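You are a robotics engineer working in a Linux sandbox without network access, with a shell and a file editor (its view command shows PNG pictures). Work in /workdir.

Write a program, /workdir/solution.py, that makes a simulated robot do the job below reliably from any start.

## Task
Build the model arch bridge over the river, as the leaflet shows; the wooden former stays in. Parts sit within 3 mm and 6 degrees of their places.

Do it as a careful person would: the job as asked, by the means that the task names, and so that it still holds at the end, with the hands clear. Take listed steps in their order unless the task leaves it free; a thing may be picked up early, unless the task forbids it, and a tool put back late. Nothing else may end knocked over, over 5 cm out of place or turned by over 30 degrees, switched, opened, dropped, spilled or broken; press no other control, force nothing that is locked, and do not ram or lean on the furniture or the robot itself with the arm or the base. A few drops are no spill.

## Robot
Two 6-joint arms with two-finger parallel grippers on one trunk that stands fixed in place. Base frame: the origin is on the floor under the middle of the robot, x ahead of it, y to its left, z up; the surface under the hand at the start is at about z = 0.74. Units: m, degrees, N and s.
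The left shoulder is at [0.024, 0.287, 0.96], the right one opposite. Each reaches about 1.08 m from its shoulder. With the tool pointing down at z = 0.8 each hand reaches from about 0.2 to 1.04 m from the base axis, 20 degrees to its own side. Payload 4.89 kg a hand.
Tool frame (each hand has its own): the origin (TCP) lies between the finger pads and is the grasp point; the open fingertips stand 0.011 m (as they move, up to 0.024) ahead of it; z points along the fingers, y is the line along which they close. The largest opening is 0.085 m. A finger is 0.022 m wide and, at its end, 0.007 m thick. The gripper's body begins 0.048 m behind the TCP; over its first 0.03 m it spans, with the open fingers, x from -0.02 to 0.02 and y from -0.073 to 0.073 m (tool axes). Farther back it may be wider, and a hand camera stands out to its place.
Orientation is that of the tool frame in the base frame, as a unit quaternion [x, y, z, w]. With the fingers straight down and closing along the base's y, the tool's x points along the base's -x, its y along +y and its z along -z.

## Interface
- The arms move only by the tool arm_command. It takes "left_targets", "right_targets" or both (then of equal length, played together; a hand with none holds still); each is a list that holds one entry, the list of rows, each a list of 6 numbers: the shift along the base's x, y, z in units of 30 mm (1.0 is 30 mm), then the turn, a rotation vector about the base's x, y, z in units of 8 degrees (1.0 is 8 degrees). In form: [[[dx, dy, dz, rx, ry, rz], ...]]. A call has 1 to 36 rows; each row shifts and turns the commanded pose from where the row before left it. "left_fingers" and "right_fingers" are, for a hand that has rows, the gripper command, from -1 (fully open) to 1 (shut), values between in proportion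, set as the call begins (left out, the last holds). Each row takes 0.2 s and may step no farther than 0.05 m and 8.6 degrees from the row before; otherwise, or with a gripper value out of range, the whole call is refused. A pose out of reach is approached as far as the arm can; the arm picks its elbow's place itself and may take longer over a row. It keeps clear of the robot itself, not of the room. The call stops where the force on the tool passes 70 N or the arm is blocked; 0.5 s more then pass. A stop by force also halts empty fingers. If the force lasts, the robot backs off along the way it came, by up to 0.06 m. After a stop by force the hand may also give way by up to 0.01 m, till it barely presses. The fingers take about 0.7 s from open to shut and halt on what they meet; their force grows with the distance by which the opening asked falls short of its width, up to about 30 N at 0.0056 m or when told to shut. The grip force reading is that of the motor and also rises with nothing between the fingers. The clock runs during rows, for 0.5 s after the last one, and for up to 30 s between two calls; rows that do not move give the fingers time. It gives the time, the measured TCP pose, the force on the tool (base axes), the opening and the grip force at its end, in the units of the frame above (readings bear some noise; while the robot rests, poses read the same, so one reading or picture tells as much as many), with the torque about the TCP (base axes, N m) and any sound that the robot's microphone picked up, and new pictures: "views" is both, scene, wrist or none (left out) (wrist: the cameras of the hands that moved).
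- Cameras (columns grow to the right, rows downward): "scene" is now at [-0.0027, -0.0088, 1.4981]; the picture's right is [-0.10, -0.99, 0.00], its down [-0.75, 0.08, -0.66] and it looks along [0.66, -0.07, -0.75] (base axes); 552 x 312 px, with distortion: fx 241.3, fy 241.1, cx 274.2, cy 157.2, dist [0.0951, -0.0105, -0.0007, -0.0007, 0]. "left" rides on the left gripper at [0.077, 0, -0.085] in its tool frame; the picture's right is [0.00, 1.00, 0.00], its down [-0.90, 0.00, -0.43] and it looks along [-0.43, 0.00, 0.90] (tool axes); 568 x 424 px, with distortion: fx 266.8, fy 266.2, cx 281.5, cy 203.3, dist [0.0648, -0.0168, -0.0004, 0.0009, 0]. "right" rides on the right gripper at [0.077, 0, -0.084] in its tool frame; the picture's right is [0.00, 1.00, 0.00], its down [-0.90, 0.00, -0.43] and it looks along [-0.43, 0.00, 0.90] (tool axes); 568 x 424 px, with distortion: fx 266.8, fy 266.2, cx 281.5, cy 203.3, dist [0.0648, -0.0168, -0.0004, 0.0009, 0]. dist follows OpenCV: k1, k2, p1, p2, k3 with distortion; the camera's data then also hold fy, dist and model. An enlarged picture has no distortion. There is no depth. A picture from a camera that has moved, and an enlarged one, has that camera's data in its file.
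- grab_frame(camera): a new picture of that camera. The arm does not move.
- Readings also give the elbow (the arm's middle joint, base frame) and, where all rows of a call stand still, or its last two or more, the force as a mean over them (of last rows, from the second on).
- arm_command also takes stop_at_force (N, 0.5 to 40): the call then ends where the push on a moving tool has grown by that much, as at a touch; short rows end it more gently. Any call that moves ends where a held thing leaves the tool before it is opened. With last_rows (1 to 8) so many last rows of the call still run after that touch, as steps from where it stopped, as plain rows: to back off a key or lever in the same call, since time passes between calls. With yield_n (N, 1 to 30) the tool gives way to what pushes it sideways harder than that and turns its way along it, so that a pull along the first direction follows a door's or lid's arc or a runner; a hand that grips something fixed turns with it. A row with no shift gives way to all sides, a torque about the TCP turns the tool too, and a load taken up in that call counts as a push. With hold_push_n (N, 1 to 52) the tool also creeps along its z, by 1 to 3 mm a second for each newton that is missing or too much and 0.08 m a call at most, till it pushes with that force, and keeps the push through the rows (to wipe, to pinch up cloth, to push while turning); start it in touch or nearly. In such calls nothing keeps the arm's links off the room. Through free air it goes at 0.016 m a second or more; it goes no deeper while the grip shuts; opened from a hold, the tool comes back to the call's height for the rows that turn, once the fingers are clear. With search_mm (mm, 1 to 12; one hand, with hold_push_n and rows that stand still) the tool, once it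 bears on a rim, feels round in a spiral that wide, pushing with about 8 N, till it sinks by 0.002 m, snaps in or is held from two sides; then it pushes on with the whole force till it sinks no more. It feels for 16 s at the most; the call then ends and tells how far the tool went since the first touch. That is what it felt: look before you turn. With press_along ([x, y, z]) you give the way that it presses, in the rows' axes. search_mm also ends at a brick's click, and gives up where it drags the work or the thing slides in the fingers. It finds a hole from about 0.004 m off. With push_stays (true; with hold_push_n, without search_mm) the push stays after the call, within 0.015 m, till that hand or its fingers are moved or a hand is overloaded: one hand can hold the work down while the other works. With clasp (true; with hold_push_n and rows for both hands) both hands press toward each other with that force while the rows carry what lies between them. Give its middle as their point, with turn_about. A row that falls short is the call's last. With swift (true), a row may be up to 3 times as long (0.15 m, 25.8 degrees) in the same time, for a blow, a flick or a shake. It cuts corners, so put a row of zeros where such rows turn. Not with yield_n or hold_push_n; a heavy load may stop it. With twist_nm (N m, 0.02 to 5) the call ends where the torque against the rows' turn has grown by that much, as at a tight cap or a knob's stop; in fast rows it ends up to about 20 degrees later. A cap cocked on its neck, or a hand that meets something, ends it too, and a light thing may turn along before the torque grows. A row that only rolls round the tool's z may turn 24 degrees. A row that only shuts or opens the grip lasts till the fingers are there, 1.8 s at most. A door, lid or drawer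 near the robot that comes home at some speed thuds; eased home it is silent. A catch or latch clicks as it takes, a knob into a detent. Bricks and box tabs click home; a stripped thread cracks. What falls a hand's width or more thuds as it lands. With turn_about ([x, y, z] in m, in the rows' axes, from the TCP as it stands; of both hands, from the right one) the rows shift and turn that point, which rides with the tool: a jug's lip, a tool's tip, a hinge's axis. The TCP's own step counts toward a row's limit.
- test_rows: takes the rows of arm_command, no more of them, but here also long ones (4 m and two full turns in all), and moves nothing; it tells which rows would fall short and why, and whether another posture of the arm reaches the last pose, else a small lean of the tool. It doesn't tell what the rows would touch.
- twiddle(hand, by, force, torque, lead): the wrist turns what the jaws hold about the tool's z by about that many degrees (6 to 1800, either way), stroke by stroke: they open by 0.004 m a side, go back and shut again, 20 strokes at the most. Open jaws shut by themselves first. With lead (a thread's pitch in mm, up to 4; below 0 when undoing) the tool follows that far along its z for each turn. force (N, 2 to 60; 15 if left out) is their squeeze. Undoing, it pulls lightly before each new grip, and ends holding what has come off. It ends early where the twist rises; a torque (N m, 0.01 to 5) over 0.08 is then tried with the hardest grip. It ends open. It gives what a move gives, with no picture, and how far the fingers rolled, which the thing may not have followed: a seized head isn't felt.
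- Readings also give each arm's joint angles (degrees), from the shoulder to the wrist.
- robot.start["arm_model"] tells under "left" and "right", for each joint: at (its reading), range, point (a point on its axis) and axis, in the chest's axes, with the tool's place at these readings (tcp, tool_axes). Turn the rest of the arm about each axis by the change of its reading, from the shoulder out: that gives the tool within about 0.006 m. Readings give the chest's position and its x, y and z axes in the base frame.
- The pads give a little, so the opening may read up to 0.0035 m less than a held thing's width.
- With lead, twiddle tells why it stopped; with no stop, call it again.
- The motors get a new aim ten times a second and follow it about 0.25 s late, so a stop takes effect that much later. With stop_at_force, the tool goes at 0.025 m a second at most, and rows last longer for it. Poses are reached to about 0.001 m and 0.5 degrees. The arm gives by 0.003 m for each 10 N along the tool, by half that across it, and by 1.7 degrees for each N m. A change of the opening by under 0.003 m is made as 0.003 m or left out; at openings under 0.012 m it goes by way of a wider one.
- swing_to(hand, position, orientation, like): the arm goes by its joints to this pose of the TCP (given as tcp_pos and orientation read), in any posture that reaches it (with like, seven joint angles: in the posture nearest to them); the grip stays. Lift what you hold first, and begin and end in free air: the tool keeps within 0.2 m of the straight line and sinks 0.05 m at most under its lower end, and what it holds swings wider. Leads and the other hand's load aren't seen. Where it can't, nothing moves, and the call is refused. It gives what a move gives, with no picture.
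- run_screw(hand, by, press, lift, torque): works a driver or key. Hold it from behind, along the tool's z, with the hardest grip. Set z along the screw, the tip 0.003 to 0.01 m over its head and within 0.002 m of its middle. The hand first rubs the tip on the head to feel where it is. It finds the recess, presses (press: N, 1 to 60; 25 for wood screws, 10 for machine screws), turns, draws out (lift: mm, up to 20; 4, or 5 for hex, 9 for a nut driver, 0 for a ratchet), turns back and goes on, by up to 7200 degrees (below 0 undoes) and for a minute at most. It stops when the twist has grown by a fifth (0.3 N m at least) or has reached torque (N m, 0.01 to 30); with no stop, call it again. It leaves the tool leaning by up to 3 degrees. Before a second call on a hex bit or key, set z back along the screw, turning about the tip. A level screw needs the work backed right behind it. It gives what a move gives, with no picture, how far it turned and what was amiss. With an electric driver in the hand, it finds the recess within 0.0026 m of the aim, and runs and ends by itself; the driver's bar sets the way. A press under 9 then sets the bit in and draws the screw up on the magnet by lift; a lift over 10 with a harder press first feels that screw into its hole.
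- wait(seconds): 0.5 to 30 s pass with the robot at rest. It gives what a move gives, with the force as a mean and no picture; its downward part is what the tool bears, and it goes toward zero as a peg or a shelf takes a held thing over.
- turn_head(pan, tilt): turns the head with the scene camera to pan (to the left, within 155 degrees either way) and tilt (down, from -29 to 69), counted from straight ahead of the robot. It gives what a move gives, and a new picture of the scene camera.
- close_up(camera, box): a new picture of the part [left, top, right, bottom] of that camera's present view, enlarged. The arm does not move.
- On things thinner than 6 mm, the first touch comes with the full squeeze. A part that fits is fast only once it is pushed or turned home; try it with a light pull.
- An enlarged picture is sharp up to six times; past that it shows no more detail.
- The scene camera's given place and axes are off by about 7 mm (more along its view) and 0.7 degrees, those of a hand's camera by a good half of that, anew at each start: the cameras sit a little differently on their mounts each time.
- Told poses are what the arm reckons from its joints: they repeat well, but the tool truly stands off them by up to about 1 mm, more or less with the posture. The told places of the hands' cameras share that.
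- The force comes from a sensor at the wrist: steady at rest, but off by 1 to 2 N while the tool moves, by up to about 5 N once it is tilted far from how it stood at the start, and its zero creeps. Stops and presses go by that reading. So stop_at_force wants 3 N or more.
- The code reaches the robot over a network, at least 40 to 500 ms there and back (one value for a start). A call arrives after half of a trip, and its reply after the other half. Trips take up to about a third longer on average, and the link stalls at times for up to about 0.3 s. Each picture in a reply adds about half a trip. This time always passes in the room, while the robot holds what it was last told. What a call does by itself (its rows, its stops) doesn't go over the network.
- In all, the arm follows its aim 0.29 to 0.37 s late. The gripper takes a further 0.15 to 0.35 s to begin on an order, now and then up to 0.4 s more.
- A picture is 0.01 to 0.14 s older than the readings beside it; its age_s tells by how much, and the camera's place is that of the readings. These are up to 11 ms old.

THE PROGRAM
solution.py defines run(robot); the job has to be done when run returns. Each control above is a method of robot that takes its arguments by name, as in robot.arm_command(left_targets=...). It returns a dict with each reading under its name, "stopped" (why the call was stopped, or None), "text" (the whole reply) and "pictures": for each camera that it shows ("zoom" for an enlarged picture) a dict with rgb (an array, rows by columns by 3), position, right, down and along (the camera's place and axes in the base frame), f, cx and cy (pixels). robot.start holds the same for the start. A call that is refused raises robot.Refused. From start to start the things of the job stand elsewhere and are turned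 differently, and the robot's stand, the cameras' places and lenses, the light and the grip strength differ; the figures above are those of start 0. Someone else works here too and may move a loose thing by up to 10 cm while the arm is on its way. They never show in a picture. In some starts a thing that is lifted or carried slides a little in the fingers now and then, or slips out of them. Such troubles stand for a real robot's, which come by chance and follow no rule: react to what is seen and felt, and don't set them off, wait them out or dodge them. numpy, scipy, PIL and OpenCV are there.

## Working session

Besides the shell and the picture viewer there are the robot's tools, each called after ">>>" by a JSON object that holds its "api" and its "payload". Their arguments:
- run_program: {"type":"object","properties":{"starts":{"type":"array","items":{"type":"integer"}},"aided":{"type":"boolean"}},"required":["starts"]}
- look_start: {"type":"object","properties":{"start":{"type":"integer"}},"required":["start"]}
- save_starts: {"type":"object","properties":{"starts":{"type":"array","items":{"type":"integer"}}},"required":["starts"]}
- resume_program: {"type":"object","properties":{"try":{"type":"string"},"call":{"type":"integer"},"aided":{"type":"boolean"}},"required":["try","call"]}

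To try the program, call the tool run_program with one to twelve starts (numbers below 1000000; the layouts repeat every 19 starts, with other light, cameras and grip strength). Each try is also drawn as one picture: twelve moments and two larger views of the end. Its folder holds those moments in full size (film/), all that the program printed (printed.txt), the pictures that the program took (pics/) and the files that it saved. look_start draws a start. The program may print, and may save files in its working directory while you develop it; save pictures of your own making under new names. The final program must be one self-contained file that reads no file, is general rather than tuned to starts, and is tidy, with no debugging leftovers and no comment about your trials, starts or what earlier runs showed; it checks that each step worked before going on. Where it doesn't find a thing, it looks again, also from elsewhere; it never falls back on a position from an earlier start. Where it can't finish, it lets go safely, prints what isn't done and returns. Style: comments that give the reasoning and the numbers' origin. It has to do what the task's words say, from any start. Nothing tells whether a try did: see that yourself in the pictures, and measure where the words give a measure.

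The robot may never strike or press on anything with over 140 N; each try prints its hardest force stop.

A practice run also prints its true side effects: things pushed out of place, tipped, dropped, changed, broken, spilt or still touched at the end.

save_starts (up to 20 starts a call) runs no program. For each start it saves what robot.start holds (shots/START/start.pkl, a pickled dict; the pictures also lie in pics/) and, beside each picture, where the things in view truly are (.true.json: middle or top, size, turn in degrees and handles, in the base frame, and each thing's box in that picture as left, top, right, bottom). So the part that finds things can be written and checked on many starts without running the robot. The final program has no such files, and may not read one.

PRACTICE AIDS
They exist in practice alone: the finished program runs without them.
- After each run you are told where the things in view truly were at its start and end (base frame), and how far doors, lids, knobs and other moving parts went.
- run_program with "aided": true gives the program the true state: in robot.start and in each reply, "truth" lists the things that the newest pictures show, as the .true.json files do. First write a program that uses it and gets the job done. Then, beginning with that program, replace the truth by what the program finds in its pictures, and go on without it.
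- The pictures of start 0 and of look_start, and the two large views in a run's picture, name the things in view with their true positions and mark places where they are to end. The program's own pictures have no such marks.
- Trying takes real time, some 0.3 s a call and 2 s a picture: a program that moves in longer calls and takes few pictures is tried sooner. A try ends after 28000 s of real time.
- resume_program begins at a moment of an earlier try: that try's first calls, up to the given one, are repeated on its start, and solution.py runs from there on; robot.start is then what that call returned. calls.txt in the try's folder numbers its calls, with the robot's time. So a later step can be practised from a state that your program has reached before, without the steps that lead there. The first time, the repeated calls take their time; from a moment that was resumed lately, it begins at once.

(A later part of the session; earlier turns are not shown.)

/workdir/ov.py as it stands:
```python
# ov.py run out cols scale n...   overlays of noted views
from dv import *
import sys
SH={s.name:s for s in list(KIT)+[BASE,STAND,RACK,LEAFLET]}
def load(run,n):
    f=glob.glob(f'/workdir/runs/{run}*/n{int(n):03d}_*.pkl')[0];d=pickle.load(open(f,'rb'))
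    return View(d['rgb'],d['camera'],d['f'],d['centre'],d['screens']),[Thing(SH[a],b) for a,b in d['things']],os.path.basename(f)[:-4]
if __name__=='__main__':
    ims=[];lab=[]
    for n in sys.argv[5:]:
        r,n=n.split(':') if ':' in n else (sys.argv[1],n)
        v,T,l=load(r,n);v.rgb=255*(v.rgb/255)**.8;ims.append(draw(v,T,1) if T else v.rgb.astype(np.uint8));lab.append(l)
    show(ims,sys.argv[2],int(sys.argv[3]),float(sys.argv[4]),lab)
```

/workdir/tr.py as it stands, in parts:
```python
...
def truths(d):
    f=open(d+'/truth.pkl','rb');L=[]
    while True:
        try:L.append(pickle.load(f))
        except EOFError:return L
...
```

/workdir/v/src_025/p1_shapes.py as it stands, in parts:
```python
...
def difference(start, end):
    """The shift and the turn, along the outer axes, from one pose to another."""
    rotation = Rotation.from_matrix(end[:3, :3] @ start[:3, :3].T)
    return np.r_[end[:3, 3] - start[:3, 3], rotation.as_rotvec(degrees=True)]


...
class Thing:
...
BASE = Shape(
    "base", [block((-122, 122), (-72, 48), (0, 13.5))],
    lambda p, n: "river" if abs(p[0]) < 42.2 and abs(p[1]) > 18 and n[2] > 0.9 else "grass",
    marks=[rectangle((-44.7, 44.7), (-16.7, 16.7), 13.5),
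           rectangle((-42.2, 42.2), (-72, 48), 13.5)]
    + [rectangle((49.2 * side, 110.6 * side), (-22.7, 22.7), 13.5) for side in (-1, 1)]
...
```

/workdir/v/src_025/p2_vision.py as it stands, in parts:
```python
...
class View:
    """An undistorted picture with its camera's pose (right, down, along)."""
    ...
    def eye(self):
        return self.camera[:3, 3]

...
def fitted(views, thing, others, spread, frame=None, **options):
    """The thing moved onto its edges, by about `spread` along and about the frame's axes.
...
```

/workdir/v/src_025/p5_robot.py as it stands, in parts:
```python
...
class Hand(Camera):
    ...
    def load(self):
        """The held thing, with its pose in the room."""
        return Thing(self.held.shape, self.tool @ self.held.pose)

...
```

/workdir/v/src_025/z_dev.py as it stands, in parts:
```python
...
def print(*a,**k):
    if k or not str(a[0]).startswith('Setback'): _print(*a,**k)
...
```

```bash
cd /workdir && W=230 ./lg.sh 025_start51 | head -130; cat tt.py
```

```text
== 025_start51
67/266 placed #18 0.73 1.13 [0.32 -0.1 -0.59] [-0.57 0.4 -0.1 ]
77/301 seat [-0.32 -0.35 6.13 0.46 0.08 0.4 ] [-1. -1.1 1.6]
91/332 TROUBLE the former lies a little elsewhere
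101/362 seat [0.7 0.03 4.3 0.07 -0.4 0.1 ] [-0.2 1.5 0.7]
106/376 seat [0.21 -0.87 3.51 0.21 0.32 0.4 ] [0.4 -0.9 0.7]
111/393 seat [0.09 -0.05 5.08 0.02 -0.03 0.02] [0.3 -0.4 1.2]
116/408 seat [0.01 -0.65 3.56 -0.15 0.03 0.05] [-0.5 -0.6 1.3]
121/426 seat [0.57 -1.42 5.14 -0.07 0.02 -0.05] [0.5 -1.1 0.9]
127/445 seat [-1.03 0.62 3.52 0.13 0.1 0.2 ] [-2.3 1. 1.3]
128/446 TROUBLE the former doesn't go home
128/447 move former right [806 -81 802] 0 3.52 to [525 119 740] False [-0.02 -0.01 -1. ] 31 45
131/465 over #41 [-0.12 -0.35 1.01 0.42 0.37 0.5 ] 0.62
133/478 seat [0.21 -0.02 0.45 0.06 0.29 -0.12] [-0.6 -1.5 -0.2]
152/513 recheck arch segment False 0.73 1.82 0.55 5.17 4.94 False
152/513 recheck arch segment False 0.81 3.00 0.81 5.63 2.00 False
152/514 recheck parapet False 0.61 0.94 0.62 10 7.02 False
152/515 recheck keystone False 0.76 2.94 0.68 6.49 6.06 False
152/515 recheck tree False 0.76 0.89 0.91 4.39 4.39 False
152/518 recheck parapet False 0.67 0.93 0.83 4.74 0.83 False
162/559 seat [-0.25 -0.4 3.41 0.22 0.21 -0.04] [0.2 0.5 0.6]
167/574 seat [-0.47 -0.34 3.38 -0.08 0.06 0.08] [-1.6 -0.6 0.9]
172/589 seat [0.73 0.61 4.73 0.01 0.02 0.15] [0.6 -0.3 1.8]
189/631 stopped right stopped in row 24 (right hand): the held thing left the tool; the comm [-0.8 -0.1 -0.6] [751 14 854] 13
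189/631 TROUBLE the arch segment is no longer in the fingers
204/668 recheck arch segment False 0.81 3.00 0.66 7.90 7.50 False
204/679 missing #62 arch segm 0.82 [707 -21 750]; [0]
246/810 over #74 [-13 0.24 -1.36 0.04 -28 -0.13] 0.69
246/810 TROUBLE the arch segment can't be seated as it sits in the fingers
246/811 TROUBLE no place to put the arch segment down
246/812 TROUBLE no place to put the arch segment down
246/813 TROUBLE no place to put the arch segment down
246/813 TROUBLE no place to put the arch segment down
246/814 TROUBLE no place to put the arch segment down
246/815 TROUBLE no place to put the arch segment down
246/816 TROUBLE no place to put the arch segment down
246/817 TROUBLE no place to put the arch segment down
246/818 TROUBLE no place to put the arch segment down
246/819 TROUBLE no place to put the arch segment down
246/820 TROUBLE no place to put the arch segment down
253/841 end 5 274
# tt.py run name a b : truth trace
from tr import *
last=None
for c,k,t in truths('runs/'+sys.argv[1]):
    if int(sys.argv[3])<=c<=int(sys.argv[4]):
        s=[(tuple(int(round(v*1000)) for v in x['centre']),x['tilt']) for x in t if sys.argv[2] in x['name']]
        if s!=last and s: print(c,*s)
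        last=s
```

```bash
cd /workdir && cut -c1-220 runs/025_start51/log.txt | sed -n 1,130p; python3 tt.py 025_start51 former 80 180; cat tr.py
```

```text
[4 11s 13r] base #1 base 0.94 [817. -75. 747.];
[8 26s 22r] calibrate #2 0.97
[10 34s 27r] calibrate #3 0.98
[12 41s 32r] calibrate #4 0.97
[17 58s 43r] calibrate #5 0.96
[20 68s 51r] calibrate #6 0.98
[23 83s 61r] calibrate #7 0.98
[25 90s 69r] calibrate #8 0.99
[27 97s 74r] calibrate #9 0.98
[31 112s 83r] calibrate #10 0.97
[34 123s 90r] calibrate #11 0.94
[34 123s 91r] mounts [ 3.73 -0.38 -0.08  0.08 -0.26  0.41  0.36  0.69 -6.75  0.35  0.07 -0.27 -0.93  0.67  0.97  3.53 -0.29 -0.51 -1.04] 0.98 [817.41 -80.2  747.72] 89.97
[50 151s 211r] survey #12 base 0.94 [817. -80. 748.]; leaflet 0.59 [1078.  -73.  872.]; tree stan 0.87 [ 882. -285.  748.]; rack 0.50 [ 782. -526.  789.]; parapet 0.79 [ 792. -387.  752.]; deck 0.76 [933. -29. 747.]; spa
[50 151s 211r] survey #13 base 0.94 [817. -80. 748.]; leaflet 0.59 [1078.  -73.  872.]; tree stan 0.87 [ 882. -285.  748.]; rack 0.50 [ 782. -526.  789.]; parapet 0.79 [ 792. -387.  752.]; deck 0.76 [933. -29. 747.]; spa
[50 151s 211r] survey #14 base 0.94 [817. -80. 748.]; leaflet 0.59 [1078.  -73.  872.]; tree stan 0.87 [ 882. -285.  748.]; rack 0.50 [ 782. -526.  789.]; parapet 0.79 [ 792. -387.  752.]; deck 0.76 [933. -29. 747.]; spa
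[50 151s 212r] move abutment right [ 603.33 -248.32  766.47] 0 1.50 to [ 805.37 -160.2   748.97] [-0.  0. -1.] [ 0.  0. -1.] 57.60 57.60
[53 193s 234r] confirm #15 0.86 0.96 [0.72 0.22 0.25]
[56 201s 239r] shut 43.30 43.60 [ 0.   1.2 -0.5] [0.53 0.6  0.08 0.22 0.06 0.06]
[59 205s 246r] guides [ 0.35  0.43  0.59 -0.   -0.74 -0.15  1.84] 0.81
[59 205s 248r] over #16 [-0.63  0.22 -0.07 -0.13 -0.95 -0.09] 0.84
[59 205s 248r] overhead #17
[61 216s 257r] seat [ 0.7  -0.03 -0.64 -0.63  0.03  0.12] [-0.1 -3.4  4.2]
[67 223s 265r] guides [ 0.21  0.34  0.26  0.05 -0.44 -0.15  1.15] 0.81
[67 223s 266r] placed #18 0.73 1.13 [ 0.32 -0.1  -0.59] [-0.57  0.4  -0.1 ]
[67 223s 266r] placedhead #19
[67 223s 266r] move abutment right [627.51 182.84 766.47] 0 0.00 to [805.46  -0.2  748.97] [-0. -0. -1.] [ 0.  0. -1.] 57.60 57.60
[69 230s 271r] confirm #20 0.88 0.96 [ 0.43 -0.28  0.15]
[72 238s 276r] shut 43.30 43.60 [-0.8  1.1 -0.1] [-0.25  0.45  0.38 -0.23 -0.23 -0.26]
[75 244s 285r] guides [ 0.26 -0.43  0.37  0.04 -0.8  -0.22  1.01] 0.88
[75 244s 291r] over #21 [ 1.69  1.03 -1.03 -0.49  0.91  0.09] 0.78
[75 244s 291r] overhead #22
[77 256s 301r] stopped right stopped in row 20 (right hand): the force on the tool changed by as mu [-0.9  0.4 -0.1] [806.09  -0.19 795.14] 43.30
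[77 256s 301r] seat [-0.32 -0.35  6.13  0.46  0.08  0.4 ] [-1.  -1.1  1.6]
[80 257s 305r] guides [ 0.36 -0.49  0.34  0.02 -0.83 -0.22  1.  ] 0.88
[80 257s 307r] over #23 [-1.   -0.39  0.38  0.03 -0.69 -0.28] 0.82
[80 257s 307r] overhead #24
[82 267s 317r] seat [-0.14 -0.36  0.7   0.1   0.13  0.05] [-0.8 -1.5  6.6]
[88 275s 325r] guides [ 0.14 -0.07  0.29 -0.02 -0.75  0.04  0.65] 0.86
[88 275s 325r] placed #25 0.88 0.82 [ 0.31 -0.24 -0.13] [-0.01 -0.71 -0.14]
[88 275s 325r] placedhead #26
[88 275s 325r] move former right [572.58  39.11 770.77] 0 0.00 to [805.41 -80.2  750.97] [ 0. -0. -1.] [ 0.  0. -1.] 46 46
[91 286s 332r] confirm #27 0.92 0.96 [ 3.22  7.17 -2.13]
[91 286s 332r] TROUBLE the former lies a little elsewhere
[91 286s 333r] move former right [575.81  46.27 770.77] 0 0.00 to [805.41 -80.2  750.97] [ 0. -0. -1.] [ 0. -0. -1.] 46 46
[93 294s 339r] confirm #28 0.89 0.98 [-0.4   0.69 -0.06]
[96 301s 344r] shut 31.90 32 [ 0.3  0.  -0.4] [ 0.18 -0.45 -0.55 -0.08  0.09 -0.05]
[99 306s 353r] guides [ 0.25  0.01  0.33 -0.01 -1.69 -0.33  4.13] 0.83
[99 306s 353r] over #29 [ 0.38  0.95  3.88 -0.49 -1.29 -0.55] 0.88
[99 306s 353r] overhead #30
[101 314s 362r] stopped right stopped in row 23 (right hand): the force on the tool changed by as mu [-0.5  1.5 -0.2] [806.79 -78.79 818.34] 31.90
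[101 314s 362r] seat [ 0.7   0.03  4.3   0.07 -0.4   0.1 ] [-0.2  1.5  0.7]
[104 315s 366r] guides [ 0.37  0.39  0.21 -0.   -1.65 -0.3   3.29] 0.86
[104 315s 366r] over #31 [-0.03 -0.07  0.02 -0.14 -0.06 -0.15] 0.89
[104 315s 366r] overhead #32
[106 323s 376r] stopped right stopped in row 23 (right hand): the force on the tool changed by as mu [ 0.2  0.4 -0.3] [806.19 -79.29 817.44] 31.90
[106 323s 376r] seat [ 0.21 -0.87  3.51  0.21  0.32  0.4 ] [ 0.4 -0.9  0.7]
[109 325s 380r] guides [ 0.09 -0.04  0.45  0.01 -1.63 -0.29  3.23] 0.84
[109 325s 383r] over #33 [ 0.03  0.72 -0.31 -0.22 -0.54 -0.44] 0.86
[109 325s 383r] overhead #34
[111 334s 393r] stopped right stopped in row 21 (right hand): the force on the tool changed by as mu [-0.2 -0.2  0.2] [807.79 -78.29 818.94] 31.90
[111 334s 393r] seat [ 0.09 -0.05  5.08  0.02 -0.03  0.02] [ 0.3 -0.4  1.2]
[114 336s 397r] guides [ 0.19  0.18  0.41 -0.04 -1.55 -0.22  3.03] 0.85
[114 336s 399r] over #35 [ 0.07 -0.05  0.06 -0.06  0.17  0.01] 0.84
[114 336s 399r] overhead #36
[116 345s 408r] stopped right stopped in row 22 (right hand): the force on the tool changed by as mu [-0.7 -1.2  0.9] [804.69 -78.79 817.44] 31.90
[116 345s 408r] seat [ 0.01 -0.65  3.56 -0.15  0.03  0.05] [-0.5 -0.6  1.3]
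[119 347s 411r] guides [ 0.49 -0.02  0.46 -0.01 -1.64 -0.27  3.31] 0.86
[119 347s 414r] over #37 [ 0.15 -0.36 -0.33  0.09  0.17  0.24] 0.85
[119 347s 414r] overhead #38
[121 357s 426r] stopped right stopped in row 21 (right hand): the force on the tool changed by as mu [ 0.8 -1.8  0. ] [806.79 -78.29 818.74] 31.90
[121 357s 426r] seat [ 0.57 -1.42  5.14 -0.07  0.02 -0.05] [ 0.5 -1.1  0.9]
[125 360s 432r] guides [ 0.57 -0.18  0.75  0.02 -1.62 -0.26  3.01] 0.84
[125 360s 434r] over #39 [0.13 0.11 0.13 0.   0.21 0.05] 0.84
[125 360s 434r] overhead #40
[127 370s 445r] stopped right stopped in row 22 (right hand): the force on the tool changed by as mu [-2.7  1.2  0.5] [805.39 -79.49 817.54] 31.90
[127 370s 445r] seat [-1.03  0.62  3.52  0.13  0.1   0.2 ] [-2.3  1.   1.3]
[128 372s 446r] TROUBLE the former doesn't go home
[128 372s 447r] move former right [806.41 -81.29 802.83] 0 3.52 to [525.52 119.95 740.97] False [-0.02 -0.01 -1.  ] 31.90 45.90
[131 379s 458r] guides [0. 0. 0. 0. 0. 0. 0.] 0.00
[131 379s 465r] over #41 [-0.12 -0.35  1.01  0.42  0.37  0.5 ] 0.62
[131 379s 465r] overhead #42
[133 392s 478r] stopped right stopped in row 25 (right hand): the force on the tool changed by as mu [-0.9  0.1 -0.5] [526.99 119.41 804.74] 31.90
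[133 392s 478r] seat [ 0.21 -0.02  0.45  0.06  0.29 -0.12] [-0.6 -1.5 -0.2]
[138 398s 485r] confirm #43 0.96 1.00 [ 0.59 -0.57 -0.48]
[152 429s 512r] stock #44 grey [146.31 140.9  147.94] site [805.41 -80.2  740.97] 4 13
[152 429s 512r] stock #45 grey [142.64 137.99 148.04] site [805.41 -80.2  740.97] 4 13
[152 429s 512r] stock #46 grey [140.85 128.35 128.14] site [805.41 -80.2  740.97] 4 13
[152 429s 513r] recheck former False 0.78 0.44 0.73 11.30 8.39 False
[152 429s 513r] recheck arch segment False 0.73 1.82 0.55 5.17 4.94 False
[152 429s 513r] recheck arch segment False 0.81 3.00 0.81 5.63 2.00 False
[152 429s 514r] recheck arch segment False 0.89 3.00 0.71 0.00 0.00 False
[152 429s 514r] recheck parapet False 0.61 0.94 0.62 10.73 7.02 False
[152 429s 514r] recheck arch segment False 0.85 3.00 0.66 0.47 0.39 False
[152 429s 515r] recheck keystone False 0.76 2.94 0.68 6.49 6.06 False
[152 429s 515r] recheck tree False 0.76 0.89 0.91 4.39 4.39 False
[152 429s 516r] recheck spandrel False 0.79 2.56 0.76 0.48 0.38 False
[152 429s 517r] recheck tree False 0.75 2.81 0.71 0.27 0.27 False
[152 429s 517r] recheck spandrel False 0.85 3.00 0.83 0.32 0.09 False
[152 429s 518r] recheck deck False 0.74 2.89 0.77 0.19 0.11 False
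[152 429s 518r] recheck parapet False 0.67 0.93 0.83 4.74 0.83 False
[152 429s 520r] recheck abutment True 0.80 2.93 0.86 0.44 0.37 False
[152 429s 522r] recheck abutment True 0.80 2.86 0.84 0.89 0.76 False
[152 429s 522r] move former right [526.11 119.38 770.77] 0 1.80 to [805.41 -80.2  750.97] [-0. -0. -1.] [ 0.  0. -1.] 46 46
[154 447s 533r] confirm #47 0.95 1.00 [-0.1   0.09  0.01]
[157 454s 537r] shut 31.90 32 [-0.2  0.5 -0.9] [-0.22  1.04  0.15  0.11 -0.    0.24]
[160 460s 549r] guides [ 0.22 -0.06  0.18 -0.04 -0.23 -0.31  0.34] 0.87
[160 460s 549r] over #48 [ 0.42  1.28 -1.09 -0.86 -0.22 -0.38] 0.95
[160 460s 549r] overhead #49
[162 468s 559r] stopped right stopped in row 23 (right hand): the force on the tool changed by as mu [ 0.3  0.5 -0.6] [805.79 -79.79 813.04] 31.90
[162 468s 559r] seat [-0.25 -0.4   3.41  0.22  0.21 -0.04] [0.2 0.5 0.6]
[165 470s 563r] guides [ 0.58 -0.15  0.45  0.03 -0.21 -0.3   0.37] 0.89
[165 470s 564r] over #50 [-0.04 -0.07 -0.25 -0.09 -0.28 -0.34] 0.96
[165 470s 564r] overhead #51
[167 478s 574r] stopped right stopped in row 23 (right hand): the force on the tool changed by as mu [-1.1 -0.3 -0.4] [805.79 -79.59 813.04] 31.90
[167 478s 574r] seat [-0.47 -0.34  3.38 -0.08  0.06  0.08] [-1.6 -0.6  0.9]
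[170 479s 579r] guides [ 0.54 -0.14  0.18  0.02 -0.19 -0.3   0.39] 0.88
[170 479s 579r] over #52 [-0.27 -0.1  -0.07  0.03 -0.41 -0.06] 0.92
[170 479s 579r] overhead #53
[172 487s 589r] stopped right stopped in row 22 (right hand): the force on the tool changed by as mu [-0.1  0.5  0. ] [808.39 -78.49 814.04] 31.90
[172 487s 589r] seat [0.73 0.61 4.73 0.01 0.02 0.15] [ 0.6 -0.3  1.8]
[175 489s 593r] guides [ 0.4  -0.07  0.31 -0.   -0.27 -0.28  0.14] 0.89
[175 489s 593r] over #54 [-0.27  0.17  0.03 -0.   -0.47 -0.19] 0.93
[175 489s 593r] overhead #55
[177 497s 603r] seat [ 0.21 -0.46  1.07  0.14 -0.14  0.21] [ 1.2 -3.6  8.4]
[183 504s 611r] guides [ 0.13 -0.08 -0.29  0.02 -0.18 -0.3   0.38] 0.90
[183 504s 612r] placed #56 0.93 1.18 [-0.18 -0.27  0.6 ] [ 0.62  0.09 -0.17]
[183 504s 612r] placedhead #57
[183 504s 615r] move arch segment right [685.63  52.69 749.87] 0 5.90 to [805.44 -38.21 792.37] [ 0.24 -0.5  -0.83] [-0.   -0.24 -0.97] 57.20 57.20
[185 513s 621r] confirm #58 0.93 1.00 [-0.24 -0.09  0.58]
[188 520s 625r] shut 43.30 43.20 [-0.1  0.5 -1.7] [ 0.05 -0.09 -0.24  0.14  0.08 -0.12]
80 ((575, 46, 770), 0)
97 ((806, -81, 796), 1)
100 ((807, -79, 793), 1)
101 ((807, -79, 784), 1)
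102 ((805, -79, 801), 0)
105 ((805, -78, 793), 1)
106 ((806, -80, 783), 0)
107 ((806, -79, 801), 1)
110 ((808, -79, 793), 1)
111 ((808, -79, 784), 1)
112 ((808, -79, 801), 1)
115 ((804, -78, 793), 1)
116 ((805, -80, 783), 1)
117 ((805, -78, 801), 1)
120 ((807, -77, 793), 1)
121 ((807, -79, 784), 1)
122 ((806, -75, 800), 1)
126 ((806, -80, 793), 1)
127 ((806, -80, 783), 1)
128 ((807, -80, 801), 1)
129 ((526, 120, 790), 1)
132 ((526, 119, 784), 1)
133 ((526, 120, 770), 0)
134 ((526, 120, 771), 0)
135 ((526, 120, 770), 0)
157 ((526, 121, 770), 1)
158 ((805, -80, 803), 0)
161 ((806, -79, 793), 0)
162 ((806, -80, 782), 0)
163 ((806, -79, 801), 1)
166 ((806, -79, 793), 1)
167 ((806, -80, 783), 1)
168 ((807, -78, 801), 1)
169 ((806, -78, 801), 1)
170 ((807, -78, 801), 1)
171 ((808, -79, 793), 1)
172 ((808, -79, 784), 1)
173 ((807, -80, 800), 1)
176 ((804, -79, 793), 1)
177 ((805, -80, 780), 1)
179 ((806, -80, 780), 0)
# tr.py run : from truth.pkl (aided runs), each part's last true miss from its seat
import pickle,sys,glob,numpy as np
def truths(d):
    f=open(d+'/truth.pkl','rb');L=[]
    while True:
        try:L.append(pickle.load(f))
        except EOFError:return L
SEAT={'brick abutment':[(0,80,773),(0,-80,773)],'curved brick spandrel':[(0,68,815),(0,-68,815)],'wooden arch former':[(0,0,780)],'brick arch segment':[(0,48.6,797),(0,-48.6,797),(0,26.6,813),(0,-26.6,813)],'keystone':[(0,0,819)],'road deck':[(0,0,834)],'parapet wall':[(20,0,846),(-20,0,846)],'model poplar tree':[(54,92,795),(54,-92,795)]}
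if __name__=='__main__':
  for d in sorted(glob.glob('runs/'+sys.argv[1]+'*')):
    L=truths(d);T=[x for c,k,t in L[-8:] for x in t if x['name'] in SEAT]
    f=[x for x in T if 'former' in x['name']][-1]['centre'];B=np.array([round((f[0]*1000-5.6)/50)*50+5.6,round((f[1]*1000-19.75)/50)*50+19.75,0]);o=[]
    for n,S in SEAT.items():
        for s in S:
            c=[(np.linalg.norm(np.array(x['centre'])*1000-B-s),x['tilt']) for x in T if x['name']==n];c=[x for x in c if x[0]<12][-1:] or [(99,0)]
            o.append(f"{n.split()[-1][:2]}{c[0][0]:.1f}"+(f"/{c[0][1]}" if c[0][1] and 'seg' not in n else ''))
    print(d[5:],*o)
```

```bash
cd /workdir && cat > t34.py <<'E'
from tr import *
L=truths('runs/'+sys.argv[1])
for c,k,t in L:
    if c in map(int,sys.argv[3].split(',')):
        for x in t:
            if any(n in x['name'] for n in sys.argv[2].split(',')): print(c,{a:b for a,b in x.items() if a not in('box',)})
E
python3 t34.py 025_start51 former,base,abut 101,106,111,116,121,127,162,167,172,177,183 | cut -c1-250; sed -n 130,200p runs/025_start51/log.txt | cut -c1-200
```

```text
101 {'name': 'brick abutment', 'centre': [0.806, 0.0, 0.773], 'size': [0.06, 0.044, 0.051], 'yaw': 90.0, 'tilt': 0, 'foot_top_z': [0.748, 0.799]}
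101 {'name': 'brick abutment', 'centre': [0.806, -0.16, 0.773], 'size': [0.06, 0.044, 0.051], 'yaw': -90.0, 'tilt': 0, 'foot_top_z': [0.748, 0.799]}
101 {'name': 'wooden arch former', 'centre': [0.807, -0.079, 0.784], 'size': [0.099, 0.032, 0.06], 'yaw': 90.0, 'tilt': 1, 'foot_top_z': [0.753, 0.814]}
106 {'name': 'brick abutment', 'centre': [0.806, 0.0, 0.773], 'size': [0.06, 0.044, 0.051], 'yaw': 90.0, 'tilt': 0, 'foot_top_z': [0.748, 0.799]}
106 {'name': 'brick abutment', 'centre': [0.806, -0.16, 0.773], 'size': [0.06, 0.044, 0.051], 'yaw': -90.0, 'tilt': 0, 'foot_top_z': [0.748, 0.799]}
106 {'name': 'wooden arch former', 'centre': [0.806, -0.08, 0.783], 'size': [0.099, 0.032, 0.06], 'yaw': 90.0, 'tilt': 0, 'foot_top_z': [0.753, 0.813]}
111 {'name': 'brick abutment', 'centre': [0.806, 0.0, 0.773], 'size': [0.06, 0.044, 0.051], 'yaw': 90.0, 'tilt': 0, 'foot_top_z': [0.748, 0.799]}
111 {'name': 'brick abutment', 'centre': [0.806, -0.16, 0.773], 'size': [0.06, 0.044, 0.051], 'yaw': -90.0, 'tilt': 0, 'foot_top_z': [0.748, 0.799]}
111 {'name': 'wooden arch former', 'centre': [0.808, -0.079, 0.784], 'size': [0.099, 0.032, 0.06], 'yaw': 89.0, 'tilt': 1, 'foot_top_z': [0.753, 0.815]}
116 {'name': 'brick abutment', 'centre': [0.806, 0.0, 0.773], 'size': [0.06, 0.044, 0.051], 'yaw': 90.0, 'tilt': 0, 'foot_top_z': [0.748, 0.799]}
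116 {'name': 'brick abutment', 'centre': [0.806, -0.16, 0.773], 'size': [0.06, 0.044, 0.051], 'yaw': -90.0, 'tilt': 0, 'foot_top_z': [0.748, 0.799]}
116 {'name': 'wooden arch former', 'centre': [0.805, -0.08, 0.783], 'size': [0.099, 0.032, 0.06], 'yaw': 89.0, 'tilt': 1, 'foot_top_z': [0.752, 0.813]}
121 {'name': 'brick abutment', 'centre': [0.806, 0.0, 0.773], 'size': [0.06, 0.044, 0.051], 'yaw': 90.0, 'tilt': 0, 'foot_top_z': [0.748, 0.799]}
121 {'name': 'brick abutment', 'centre': [0.806, -0.16, 0.773], 'size': [0.06, 0.044, 0.051], 'yaw': -90.0, 'tilt': 0, 'foot_top_z': [0.748, 0.799]}
121 {'name': 'wooden arch former', 'centre': [0.807, -0.079, 0.784], 'size': [0.099, 0.032, 0.06], 'yaw': 89.0, 'tilt': 1, 'foot_top_z': [0.753, 0.814]}
127 {'name': 'brick abutment', 'centre': [0.806, 0.0, 0.773], 'size': [0.06, 0.044, 0.051], 'yaw': 90.0, 'tilt': 0, 'foot_top_z': [0.748, 0.799]}
127 {'name': 'brick abutment', 'centre': [0.806, -0.16, 0.773], 'size': [0.06, 0.044, 0.051], 'yaw': -90.0, 'tilt': 0, 'foot_top_z': [0.748, 0.799]}
127 {'name': 'wooden arch former', 'centre': [0.806, -0.08, 0.783], 'size': [0.099, 0.032, 0.06], 'yaw': 89.0, 'tilt': 1, 'foot_top_z': [0.752, 0.813]}
162 {'name': 'brick abutment', 'centre': [0.806, 0.0, 0.773], 'size': [0.06, 0.044, 0.051], 'yaw': 90.0, 'tilt': 0, 'foot_top_z': [0.748, 0.799]}
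162 {'name': 'brick abutment', 'centre': [0.806, -0.16, 0.773], 'size': [0.06, 0.044, 0.051], 'yaw': -90.0, 'tilt': 0, 'foot_top_z': [0.748, 0.799]}
162 {'name': 'wooden arch former', 'centre': [0.806, -0.08, 0.782], 'size': [0.099, 0.032, 0.06], 'yaw': -90.0, 'tilt': 0, 'foot_top_z': [0.752, 0.813]}
167 {'name': 'brick abutment', 'centre': [0.806, 0.0, 0.773], 'size': [0.06, 0.044, 0.051], 'yaw': 90.0, 'tilt': 0, 'foot_top_z': [0.748, 0.799]}
167 {'name': 'brick abutment', 'centre': [0.806, -0.16, 0.773], 'size': [0.06, 0.044, 0.051], 'yaw': -90.0, 'tilt': 0, 'foot_top_z': [0.748, 0.799]}
167 {'name': 'wooden arch former', 'centre': [0.806, -0.08, 0.783], 'size': [0.099, 0.032, 0.06], 'yaw': -90.0, 'tilt': 1, 'foot_top_z': [0.752, 0.813]}
172 {'name': 'brick abutment', 'centre': [0.806, 0.0, 0.773], 'size': [0.06, 0.044, 0.051], 'yaw': 90.0, 'tilt': 0, 'foot_top_z': [0.748, 0.799]}
172 {'name': 'brick abutment', 'centre': [0.806, -0.16, 0.773], 'size': [0.06, 0.044, 0.051], 'yaw': -90.0, 'tilt': 0, 'foot_top_z': [0.748, 0.799]}
172 {'name': 'wooden arch former', 'centre': [0.808, -0.079, 0.784], 'size': [0.099, 0.032, 0.06], 'yaw': -90.0, 'tilt': 1, 'foot_top_z': [0.754, 0.814]}
177 {'name': 'brick abutment', 'centre': [0.806, 0.0, 0.773], 'size': [0.06, 0.044, 0.051], 'yaw': 90.0, 'tilt': 0, 'foot_top_z': [0.748, 0.799]}
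177 {'name': 'brick abutment', 'centre': [0.806, -0.16, 0.773], 'size': [0.06, 0.044, 0.051], 'yaw': -90.0, 'tilt': 0, 'foot_top_z': [0.748, 0.799]}
177 {'name': 'wooden arch former', 'centre': [0.805, -0.08, 0.78], 'size': [0.099, 0.032, 0.06], 'yaw': -91.0, 'tilt': 1, 'foot_top_z': [0.75, 0.811]}
183 {'name': 'brick abutment', 'centre': [0.806, 0.0, 0.773], 'size': [0.06, 0.044, 0.051], 'yaw': 90.0, 'tilt': 0, 'foot_top_z': [0.748, 0.799]}
183 {'name': 'brick abutment', 'centre': [0.806, -0.16, 0.773], 'size': [0.06, 0.044, 0.051], 'yaw': -90.0, 'tilt': 0, 'foot_top_z': [0.748, 0.799]}
183 {'name': 'wooden arch former', 'centre': [0.806, -0.08, 0.78], 'size': [0.099, 0.032, 0.06], 'yaw': -90.0, 'tilt': 0, 'foot_top_z': [0.75, 0.81]}
[188 520s 625r] shut 43.30 43.20 [-0.1  0.5 -1.7] [ 0.05 -0.09 -0.24  0.14  0.08 -0.12]
[189 526s 631r] stopped right stopped in row 24 (right hand): the held thing left the tool; the comm [-0.8 -0.1 -0.6] [751.09  14.31 854.94] 13.30
[189 526s 631r] TROUBLE the arch segment is no longer in the fingers
[204 564s 664r] stock #59 grey [142.64 137.99 148.04] site [758.36   6.5  740.97] 4 11
[204 564s 664r] stock #60 grey [146.31 140.9  147.94] site [758.36   6.5  740.97] 4 11
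[204 564s 664r] stock #61 grey [140.85 128.35 128.14] site [758.36   6.5  740.97] 4 11
[204 564s 664r] recheck parapet False 0.00 0.00 0.00 0.00 0.00 False
[204 564s 665r] recheck deck False 0.79 2.99 0.84 0.11 0.10 False
[204 564s 665r] recheck spandrel False 0.79 3.00 0.86 0.18 0.17 False
[204 564s 666r] recheck tree False 0.67 1.42 0.64 3.18 3.18 False
[204 564s 666r] recheck spandrel False 0.79 0.67 0.87 0.24 0.06 False
[204 564s 666r] recheck tree False 0.00 0.00 0.00 0.00 0.00 False
[204 564s 666r] recheck keystone False 0.67 2.13 0.65 0.21 0.16 False
[204 564s 667r] recheck parapet False 0.61 2.54 0.60 0.47 0.38 False
[204 564s 667r] recheck arch segment False 0.89 3.00 0.71 0.00 0.00 False
[204 564s 668r] recheck arch segment False 0.82 3.00 0.73 0.29 0.19 False
[204 564s 668r] recheck arch segment False 0.81 3.00 0.66 7.90 7.50 False
[204 564s 679r] missing #62 arch segm 0.82 [707. -21. 750.]; [0]
[204 564s 679r] recheck former True 0.89 2.71 0.90 0.90 0.31 False
[204 564s 681r] recheck abutment True 0.75 2.67 0.83 0.77 0.62 False
[204 564s 681r] recheck abutment True 0.81 2.04 0.88 0.98 0.74 False
[204 564s 685r] move arch segment left [ 558.04 -117.27  749.87] 0 7.40 to [805.44 -38.21 792.37] [-0.09  0.55 -0.83] [-0.   -0.24 -0.97] 57.20 57.20
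[206 594s 699r] confirm #63 0.83 0.99 [ 0.76 -1.36 -0.12]
[209 601s 703r] shut 43.30 43.20 [-0.8 -1.   0.1] [ 0.08  0.93  0.18  0.08 -0.09 -0.15]
[212 608s 712r] guides [ 0.34  0.76  0.16 -0.07 -0.23 -0.25  0.06] 0.89
[212 608s 712r] over #64 [-0.7   0.41  0.93 -0.13 -0.15 -0.39] 0.95
[212 608s 712r] overhead #65
[214 616s 719r] seat [ 0.88 -0.74  0.25 -0.2  -0.15  0.2 ] [ 0.3 -1.   5.5]
[220 623s 727r] guides [ 0.24 -0.63  0.1  -0.19 -0.29 -0.24  0.  ] 0.86
[220 623s 727r] placed #66 0.90 2.24 [ 0.93 -0.79 -0.74] [ 0.38 -1.02  1.53]
[220 623s 727r] placedhead #67
[220 623s 735r] move arch segment right [664.56 -86.58 749.87] 0 7.40 to [ 805.39 -122.18  792.37] [ 0.46 -0.31 -0.83] [ 0.    0.24 -0.97] 57.20 57.20
[223 644s 746r] confirm #68 0.95 0.98 [-1.    1.61 -6.44]
[226 651s 751r] shut 43.30 43.20 [ 0.1  0.1 -1.5] [ 0.35 -0.22 -0.14 -0.09 -0.02  0.16]
[229 656s 762r] guides [ 0.28 -0.68  0.8  -0.05 -0.32 -0.28  0.12] 0.82
[229 656s 762r] over #69 [ 0.43  1.03 -1.27 -0.18 -2.63 -0.7 ] 0.91
[229 656s 762r] overhead #70
[231 665s 769r] seat [ 0.1  -0.49  0.42  0.15 -0.25  0.21] [-0.4 -2.6  6.3]
[237 672s 776r] guides [-0.24  0.1   0.19  0.15 -0.35 -0.22  0.4 ] 0.83
[237 672s 776r] placed #71 0.96 2.32 [ 1.45  0.04 -0.13] [1.78 1.1  1.78]
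[237 672s 776r] placedhead #72
[237 672s 777r] move arch segment right [ 628.62 -170.04  749.87] 0 1.07 to [ 805.4  -103.18  806.18] [-0.05  0.13 -0.99] [ 0.    0.28 -0.96] 57.20 57.20
[239 679s 781r] confirm #73 0.81 0.94 [-0.05 -0.35 -0.55]
[242 685s 785r] shut 43.30 43.20 [-0.9  0.7 -0.4] [ 0.45  0.08 -0.44 -0.27  0.11  0.18]
[246 695s 798r] guides [ 0.67 -0.27 -0.31  0.11 -0.43 -0.33  0.22] 0.84
[246 695s 810r] over #74 [-13.21   0.24  -1.36   0.04 -28.98  -0.13] 0.69
[246 695s 810r] overhead #75
[246 695s 810r] TROUBLE the arch segment can't be seated as it sits in the fingers
[246 695s 811r] TROUBLE no place to put the arch segment down
[246 695s 812r] TROUBLE no place to put the arch segment down
[246 695s 813r] TROUBLE no place to put the arch segment down
[246 695s 813r] TROUBLE no place to put the arch segment down
[246 695s 814r] TROUBLE no place to put the arch segment down
[246 695s 815r] TROUBLE no place to put the arch segment down
[246 695s 816r] TROUBLE no place to put the arch segment down
[246 695s 817r] TROUBLE no place to put the arch segment down
[246 695s 818r] TROUBLE no place to put the arch segment down
[246 695s 819r] TROUBLE no place to put the arch segment down
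[246 695s 820r] TROUBLE no place to put the arch segment down
[247 706s 830r] stopped right stopped in row 10 (right hand): the force on the tool changed by as mu [-1.4  0.5  0.7] [ 806.19 -112.19  829.84] 43.30
[253 722s 841r] end 5 274
```

```bash
cd /workdir && grep -h " seat \[" runs/02[0-5]*/log.txt | wc -l; for d in runs/02[0235]_*; do echo -n "$(basename $d): "; awk '/ move /{n=$5} / seat \[/{s=$0; gsub(/.*seat \[ */,"",s); split(s,a," +"); if (a[3]>2) printf "%s(%.1f) ", n, a[3]} END{print ""}' $d/log.txt; done
```

```text
448
020_start37: 
020_start38: spandrel(7.1) 
020_start39: 
020_start40: 
022_start41: 
022_start42: parapet(4.4) 
022_start43: 
022_start44: 
022_start45: 
022_start46: 
022_start47: 
022_start48: 
023_start49: 
023_start50: 
023_start51: 
023_start52: abutment(4.7) parapet(3.8) tree(9.4) tree(9.0) tree(9.0) tree(9.1) tree(9.5) 
023_start53: 
023_start54: 
023_start55: 
023_start56: 
025_start49: 
025_start51: abutment(6.1) former(4.3) former(3.5) former(5.1) former(3.6) former(5.1) former(3.5) former(3.4) former(3.4) former(4.7) 
025_start54: 
025_start57: 
025_start58: 
025_start59: 
025_start60: 
025_start61: 
```

```bash
cd /workdir && cut -c1-200 runs/023_start51/log.txt | grep -v -e overhead -e placedhead | head -60; grep -h mounts runs/02[0235]_*/log.txt | cut -c1-200
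```

```text
[4 11s 13r] base #1 base 0.94 [817. -75. 747.];
[6 23s 19r] calibrate #2 0.97
[8 30s 23r] calibrate #3 0.98
[10 38s 27r] calibrate #4 0.98
[15 54s 35r] calibrate #5 0.96
[18 64s 40r] calibrate #6 0.99
[21 79s 47r] calibrate #7 0.99
[23 86s 51r] calibrate #8 0.99
[25 93s 55r] calibrate #9 0.98
[28 106s 61r] calibrate #10 0.96
[31 118s 67r] calibrate #11 0.95
[31 118s 67r] mounts [ 3.38 -0.55  0.39  0.07 -0.18  0.33  0.43  1.39 -7.28  0.46  0.08 -0.33 -0.96  0.71  0.98  3.61 -0.39 -0.56 -0.61] 0.97 [817.2  -80.14 747.73] 90.05
[35 117s 81r] mounts [ 4.58  0.2  -0.59  0.35 -0.11 -0.01 -3.63 -5.85  1.22  0.39  0.15  0.05  0.07  0.94  0.09  0.71 -0.22  0.09  0.17] 0.97 [817.48 119.98 746.84] 89.99
[33 126s 83r] mounts [-2.06  2.02  5.01 -0.17  0.27  0.35  2.03 -5.24  9.63 -0.72  0.24  0.11  0.67 -1.39 -0.41 -0.76  0.07  0.05 -0.16] 0.97 [716.9  -30.36 746.34] 89.79
[33 121s 82r] mounts [-3.75  1.8   5.31 -0.52 -0.35  0.23  1.9  -1.47  1.53  0.5  -0.02 -0.31 -0.78 -0.11  0.04  0.01 -0.12  0.   -0.04] 0.97 [667.36 -29.84 746.79] 90.03
[33 117s 78r] mounts [ 0.36 -2.88 -2.1   0.15  0.24 -0.1   2.47  2.6   3.01  0.19 -0.24 -0.09  0.19  0.28 -0.46  1.3  -0.12 -0.59 -0.8 ] 0.96 [717.62 119.22 746.29] 89.91
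[35 131s 73r] mounts [ 1.63  1.06  0.09 -0.66 -0.13 -0.03  3.35 -3.24 -6.55  0.04 -0.14  0.2  -0.23  0.32 -0.23  0.7  -0.34  0.03 -0.18] 0.98 [716.95  20.44 746.52] 89.99
[33 119s 69r] mounts [-0.57  1.33  1.73 -0.09  0.26  0.21 -2.71  0.48  1.65 -0.34 -0.12 -0.26 -0.14 -0.09  0.14  0.23 -0.24 -0.11  0.25] 0.98 [817.38 -29.7  746.89] 90.09
[31 114s 67r] mounts [-0.59  4.27 -2.85 -0.   -0.53  0.14  0.01  0.05 -8.31  0.12 -0.18  0.05 -0.19  0.7   0.13  0.21  0.03  0.2   0.64] 0.97 [817.31  19.57 746.88] 89.84
[35 122s 69r] mounts [-0.27 -1.98  1.77 -0.05 -0.1  -0.06  3.    2.72 -0.34 -0.08 -0.13  0.21 -0.33 -0.15  0.82 -0.2  -0.12  0.05  0.1 ] 0.97 [767.57  69.52 747.57] 89.90
[30 121s 68r] mounts [-2.1   1.54 -4.15 -0.3   0.24 -0.05  4.89 -1.3  -0.48 -0.28 -0.12  0.08  0.13  0.1  -0.12  2.16  0.28 -0.16  0.45] 0.96 [817.26 -29.54 746.63] 90.04
[35 121s 69r] mounts [-6.52  1.21  2.99  0.15  0.22  0.2  -1.14  0.98 -4.42  0.16  0.12 -0.1  -0.68  0.24  0.01 -0.12  0.06  0.03  0.41] 0.97 [767.46 120.09 746.76] 90.04
[36 138s 75r] mounts [-3.95 -2.2  -3.04  0.06 -0.41  0.13  2.27  0.9  -2.54 -0.21 -0.37  0.08 -0.39  0.43  0.99 -0.77  0.1   0.24  0.75] 0.98 [767.83  20.34 747.74] 90.04
[33 118s 69r] mounts [ 3.6   3.82  1.28 -0.43  0.19  0.21 -1.75  0.99  2.68  0.17 -0.04  0.02  0.29 -1.04  0.22  0.07 -0.34 -0.22 -0.11] 0.97 [718.2   19.97 746.97] 90.03
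[33 124s 70r] mounts [ 0.25 -4.16 -5.12  0.4  -0.25  0.18  1.49  1.34 -5.46 -0.18  0.19 -0.09 -0.28  0.96  0.19  1.1   0.14 -0.53  0.18] 0.97 [717.18 -29.57 746.94] 90.08
[39 133s 73r] mounts [-3.49 -0.74 -2.16  0.16  0.1   0.14  2.56 -0.43  1.68 -0.13 -0.01 -0.47 -0.09  0.06 -0.5  -0.27 -0.09  0.02  0.41] 0.96 [817.13  69.99 746.25] 89.96
[31 118s 67r] mounts [ 3.38 -0.55  0.39  0.07 -0.18  0.33  0.43  1.39 -7.28  0.46  0.08 -0.33 -0.96  0.71  0.98  3.61 -0.39 -0.56 -0.61] 0.97 [817.2  -80.14 747.73] 90.05
[33 120s 69r] mounts [-4.18  0.82 10.25  0.3   0.07  0.38 -1.61  2.23  2.48 -0.31 -0.15  0.04 -1.86 -1.8   0.13  2.79 -0.65 -0.97 -0.56] 0.98 [867.96 -80.08 746.88] 90.09
[35 123s 71r] mounts [-2.41  4.53 -6.83 -0.12 -0.08  0.32  2.15  3.28 -3.52  0.42  0.7   0.55  0.82  0.83  1.02 -0.65  0.17 -0.52  0.2 ] 0.97 [718.08  19.4  747.77] 89.97
[33 117s 65r] mounts [-1.58  2.81  5.15  0.12  0.01  0.13  3.08 -0.38  1.41 -0.11 -0.54  0.38 -0.27 -0.62  0.48  0.22 -0.23  0.2   0.05] 0.97 [717.38 -29.34 747.23] 89.97
[31 113s 65r] mounts [-0.59  1.14  6.52  0.03  0.26 -0.13  3.03  2.85  1.54 -0.06 -0.37  0.15 -0.32 -0.66  0.18  0.66 -0.36  0.1  -0.21] 0.97 [717.58 119.9  746.93] 89.96
[33 121s 68r] mounts [ 1.3   4.69 -7.41  0.12  0.05  0.    2.48 -3.63 -1.74 -0.21  0.01 -0.01  0.9   0.86  0.49 -0.32  0.05  0.18  0.22] 0.98 [817.68 119.73 747.24] 89.80
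[35 129s 94r] mounts [ 0.82 -3.88 -5.78  0.43 -0.37  0.24  1.49  1.69 -5.05 -0.11  0.19 -0.01 -0.17  0.98  0.26  0.99  0.24 -0.56 -0.33] 0.97 [717.12 -29.49 747.01] 90.01
[34 123s 91r] mounts [ 3.73 -0.38 -0.08  0.08 -0.26  0.41  0.36  0.69 -6.75  0.35  0.07 -0.27 -0.93  0.67  0.97  3.53 -0.29 -0.51 -1.04] 0.98 [817.41 -80.2  747.72] 89.97
[31 114s 86r] mounts [-1.51  3.14  5.4   0.2  -0.    0.12  2.84  0.12  0.72 -0.03 -0.49  0.38 -0.28 -0.56  0.71  0.23 -0.43  0.1   0.53] 0.97 [717.26 -29.35 747.46] 89.98
[33 129s 95r] mounts [-0.12 -0.09 -2.4   0.08  0.16  0.3  -3.74 -2.3   2.17 -0.28 -0.39 -0.38 -0.27 -0.18  0.48 -0.06 -0.16  0.33  0.24] 0.96 [716.95 -29.62 747.23] 89.99
[33 121s 88r] mounts [ 3.31 -0.47 -0.06  0.   -0.02  0.19  1.69  1.18 -1.89  0.12 -0.19  0.32  0.25 -0.06  0.24 -0.08 -0.16  0.06 -0.07] 0.98 [667.33 -30.04 746.99] 89.91
[33 118s 87r] mounts [ 0.93  2.43  5.48 -0.38 -0.4  -0.32  2.49 -1.73 -6.41 -0.13 -0.49 -0.31 -0.99 -0.43  0.86  0.15 -0.12 -0.12  0.09] 0.97 [717.57 119.87 747.61] 89.92
[33 115s 86r] mounts [-0.85 -1.78 -8.94 -0.28  0.03  0.01 -2.17  1.38 -4.85 -0.   -0.19 -0.24  0.03  0.9   0.16 -0.98 -0.26  0.06 -0.42] 0.97 [717.41  20.28 746.91] 89.90
[39 127s 93r] mounts [-0.44  1.49  2.6  -0.4  -0.01  0.06 -0.08  3.08 -0.43  0.48 -0.12  0.15 -0.21 -0.22  0.65  0.87 -0.03  0.37  0.15] 0.97 [818.12 -30.44 747.4 ] 89.76
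```

```bash
cd /workdir && cat t32.py | head -30; cat > t35.py <<'E'
import sys,glob,pickle
exec(''.join(l for f in sorted(glob.glob('src/p*.py')) for l in open(f) if not l.rstrip().endswith('#dev')))
np.set_printoptions(precision=2,suppress=True,linewidth=200)
for d in sorted(glob.glob('runs/'+sys.argv[1]+'*')):
    p=pickle.load(open(d+'/n001_base.pkl','rb'));told=p['camera'];b=Thing(BASE,p['things'][0][1])
    v=View(p['rgb'],told,p['f'],p['centre'])
    yaw=lambda t:difference(np.eye(4),t.pose)[5]
    b2=fitted([v],b,[],(6,6,6,1,1,3),reaches=(8,5,3,2,1))
    s=[pickle.load(open(f,'rb')) for f in sorted(glob.glob(d+'/n*_survey.pkl'))][-1]
    L=[pickle.load(open(f,'rb')) for f in sorted(glob.glob(d+'/n*_overhead.pkl'))]
    print(d[5:],'%.1f %.1f %.2f'%(yaw(b),yaw(b2),b2.score),'survey',difference(told,s['camera']),'last',difference(told,L[-1]['camera']) if L else '')
E
python3 t35.py 02[35]
```

```text
# t32.py run : offline survey, time and memory
from ov import *
import resource,sys,time
def mem(t): print(t,f'{time.process_time():.0f}s cpu',resource.getrusage(resource.RUSAGE_SELF).ru_maxrss//1024,'MB',flush=True)
mem('import')
run=sys.argv[1];F=[]
for f in sorted(glob.glob(f'/workdir/runs/{run}/n*_survey.pkl')):
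    v,T,l=load(run,int(f.split('/')[-1][1:4]));base=T[0]
    g=grey_in(v,grid(base.pose,(-170,170),(-120,100)));F.append(Finder(v,g,base.middle));print(v.rgb.shape,F[-1].small.rgb.shape)
mem('finders');frame=base.pose;fx=[base]
fx+=search(F[-1:],{LEAFLET:1},grid(frame,(-200,200),(-280,-120)),fx);mem('leaflet')
fx+=search(F[-1:],{RACK:1,STAND:1},grid(frame,(-520,380),(-150,150)),fx);mem('rack')
L=search(F,KIT,grid(frame,*WORKPLACE),fx);mem('kit')
print(len(fx),len(L),[round(float(t.score),2) for t in L])Traceback (most recent call last):
  File "/workdir/t35.py", line 9, in <module>
    s=[pickle.load(open(f,'rb')) for f in sorted(glob.glob(d+'/n*_survey.pkl'))][-1]
      ~~~~~~~~~~~~~~~~~~~~~~~~~~~~~~~~~~~~~~~~~~~~~~~~~~~~~~~~~~~~~~~~~~~~~~~~~~^^^^
IndexError: list index out of range
```

```bash
cd /workdir && sed -i "s/^    p=pickle.load(open(d+'\/n001/    if not glob.glob(d+'\/n*_survey.pkl'): continue\n&/" t35.py && python3 t35.py 02[35]; grep -n "def refitted" -A22 src/p3_search.py; grep -n "^def search" -A50 src/p3_search.py
```

```text
023_start50 90.2 89.6 0.98 survey [-10.18   9.99   5.28   0.2   -0.55   0.02] last [-6.52 -1.96  6.23  0.48 -0.37  0.58]
023_start52 87.3 90.3 0.97 survey [-16.75 -38.58   4.04   1.24  -0.12   1.19] last [-4.57 -4.18 12.68  0.04  0.6  -0.09]
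023_start53 90.6 90.4 0.98 survey [-12.24   0.49  -0.62   0.17   0.3   -0.6 ] last [-0.16 -3.18  9.37  0.34  1.14 -0.46]
023_start55 89.3 89.6 0.97 survey [  4.78   2.4  -14.1   -0.17  -0.22   0.56] last [  5.65   6.13 -15.59  -0.33  -0.26   0.46]
023_start56 90.1 90.0 0.98 survey [  0.46   6.56 -10.24   0.04   0.14  -0.23] last [ 4.79  5.83 -7.79  0.13  0.36 -0.2 ]
025_start49 89.0 89.9 0.95 survey [-10.36  -6.06 -10.64   0.49   0.54   0.29] last [-3.67 -3.   -3.87  0.38  1.04  0.13]
025_start51 86.4 90.3 0.98 survey [ -5.49 -50.66   8.61   1.73   0.06   1.7 ] last [  0.5  -43.64  -0.01   1.51  -0.08   1.52]
025_start54 89.7 90.1 0.98 survey [ -4.34  -2.29 -12.58  -0.     0.22   0.05] last [  0.37  -2.09 -10.06  -0.07   0.53   0.08]
025_start57 90.0 89.7 0.99 survey [-2.11 12.35  1.87  0.2  -0.32  0.05] last [-1.85  3.04  3.    0.49 -0.32  0.45]
025_start58 90.0 90.0 0.99 survey [ 0.59  3.78 -7.41 -0.03 -0.2  -0.12] last [ 8.75  4.19 -2.12 -0.14  0.37 -0.02]
025_start59 89.8 89.9 0.98 survey [-17.07  -4.02  -9.22  -0.01  -0.04   0.1 ] last [-8.23 -4.3  -1.36 -0.12  0.59  0.27]
025_start60 90.9 90.3 0.98 survey [  3.99  15.6  -14.41   0.13  -0.11  -0.67] last [ 10.71   5.81 -10.32   0.53   0.33  -0.34]
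025_start61 88.9 89.5 0.98 survey [-0.92 -3.97  7.3   0.05 -0.91  0.6 ] last [ 5.27  6.43 13.16 -0.25 -0.48  0.19]
180:def refitted(finders, thing, others):
181-    """Each picture's own fit of a thing, since the cameras disagree by a mm or two."""
182-    return [fitted([finder.view], thing, others, np.multiply(ON_TABLE, 0.4), reaches=(3, 2, 1))
183-            for finder in finders]
184-
185-
186-def verdict(finders, copies, others):
187-    """How well the pictures bear out their fits of a thing, and how many whole views of it they add up to."""
188-    scores, seen = np.array([finder.judged(copy, others) for finder, copy in zip(finders, copies)]).T
189-    return scores @ seen / max(seen.sum(), 1e-3), seen.sum()
190-
191-
192-def right_way_up(finders, thing, known):
193-    """The deck and the parapets have the same outline when upturned; their marks tell them apart."""
194-    if thing.shape not in (DECK, PARAPET):
195-        return thing
196-
197-    def evidence(way):
198-        edges = sum(way.shape.showing(apply(inv(way.pose), finder.view.eye)).sum() for finder in finders)
199-        return (verdict(finders, refitted(finders, way, known), known)[0] - 0.4) * edges
200-
201-    middle = thing.shape.middle
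202-    return max(thing, Thing(thing.shape, thing.pose @ shift(*middle) @ turn(X * 180) @ shift(*-middle)), key=evidence)
308:def search(finders, wanted, places, known, fallen=False):
309-    """Find up to wanted[shape] things of each shape over the places, clear of the known things.
310-
311-    All pictures judge each offer. The finders come sharpest first.
312-    """
313-    offers, found = [], []
314-    for shape, number in wanted.items():
315-        offers += flat_offers(finders, shape, number, places, known, fallen)
316-        if fallen and len(finders) > 1:
317-            offers += askew_offers(finders, shape, places, known)
318-    offers = [right_way_up(finders, thing, known) if fallen else thing for thing in offers if has_room(thing, known)]
319-    copies = {thing: refitted(finders, thing, known) for thing in offers}
320-
321-    def judge(thing):
322-        score, shown = verdict(finders, copies[thing], known + found)
323-        thing.score = score * np.sqrt(min(shown, 1))  # a glimpse proves less than a whole view
324-
325-    for thing in offers:
326-        judge(thing)
327-    while offers:
328-        # Big things go first: a corner of one can pass for a small thing, but not the other way.
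329-        best = max(offers, key=lambda thing: (thing.score - 0.35) * np.sqrt(thing.shape.radius))
330-        offers.remove(best)
331-        if best.score > LIKELY and sum(thing.shape is best.shape for thing in found) < wanted[best.shape]:
332-            found.append(best)
333-            offers = [thing for thing in offers if not overlap(thing, best)]
334-            for thing in offers:
335-                if norm(thing.middle - best.middle) < best.shape.radius + 150:
336-                    judge(thing)
337-    return found
338-
339-
340-def grid(frame, xs, ys, step=8):
341-    """Points on a frame's floor."""
342-    return apply(frame, block(np.arange(xs[0], xs[1] + 1, step), np.arange(ys[0], ys[1] + 1, step), [0]))
343-
344-
345-WORKPLACE = (-420, 380), (-250, 340)  # round the base: from the rack to the table's end, and up to the leaflet
346-KIT = {ABUTMENT: 2, FORMER: 1, SEGMENT: 4, KEYSTONE: 1, SPANDREL: 2, DECK: 1, PARAPET: 2, TREE: 2}
```

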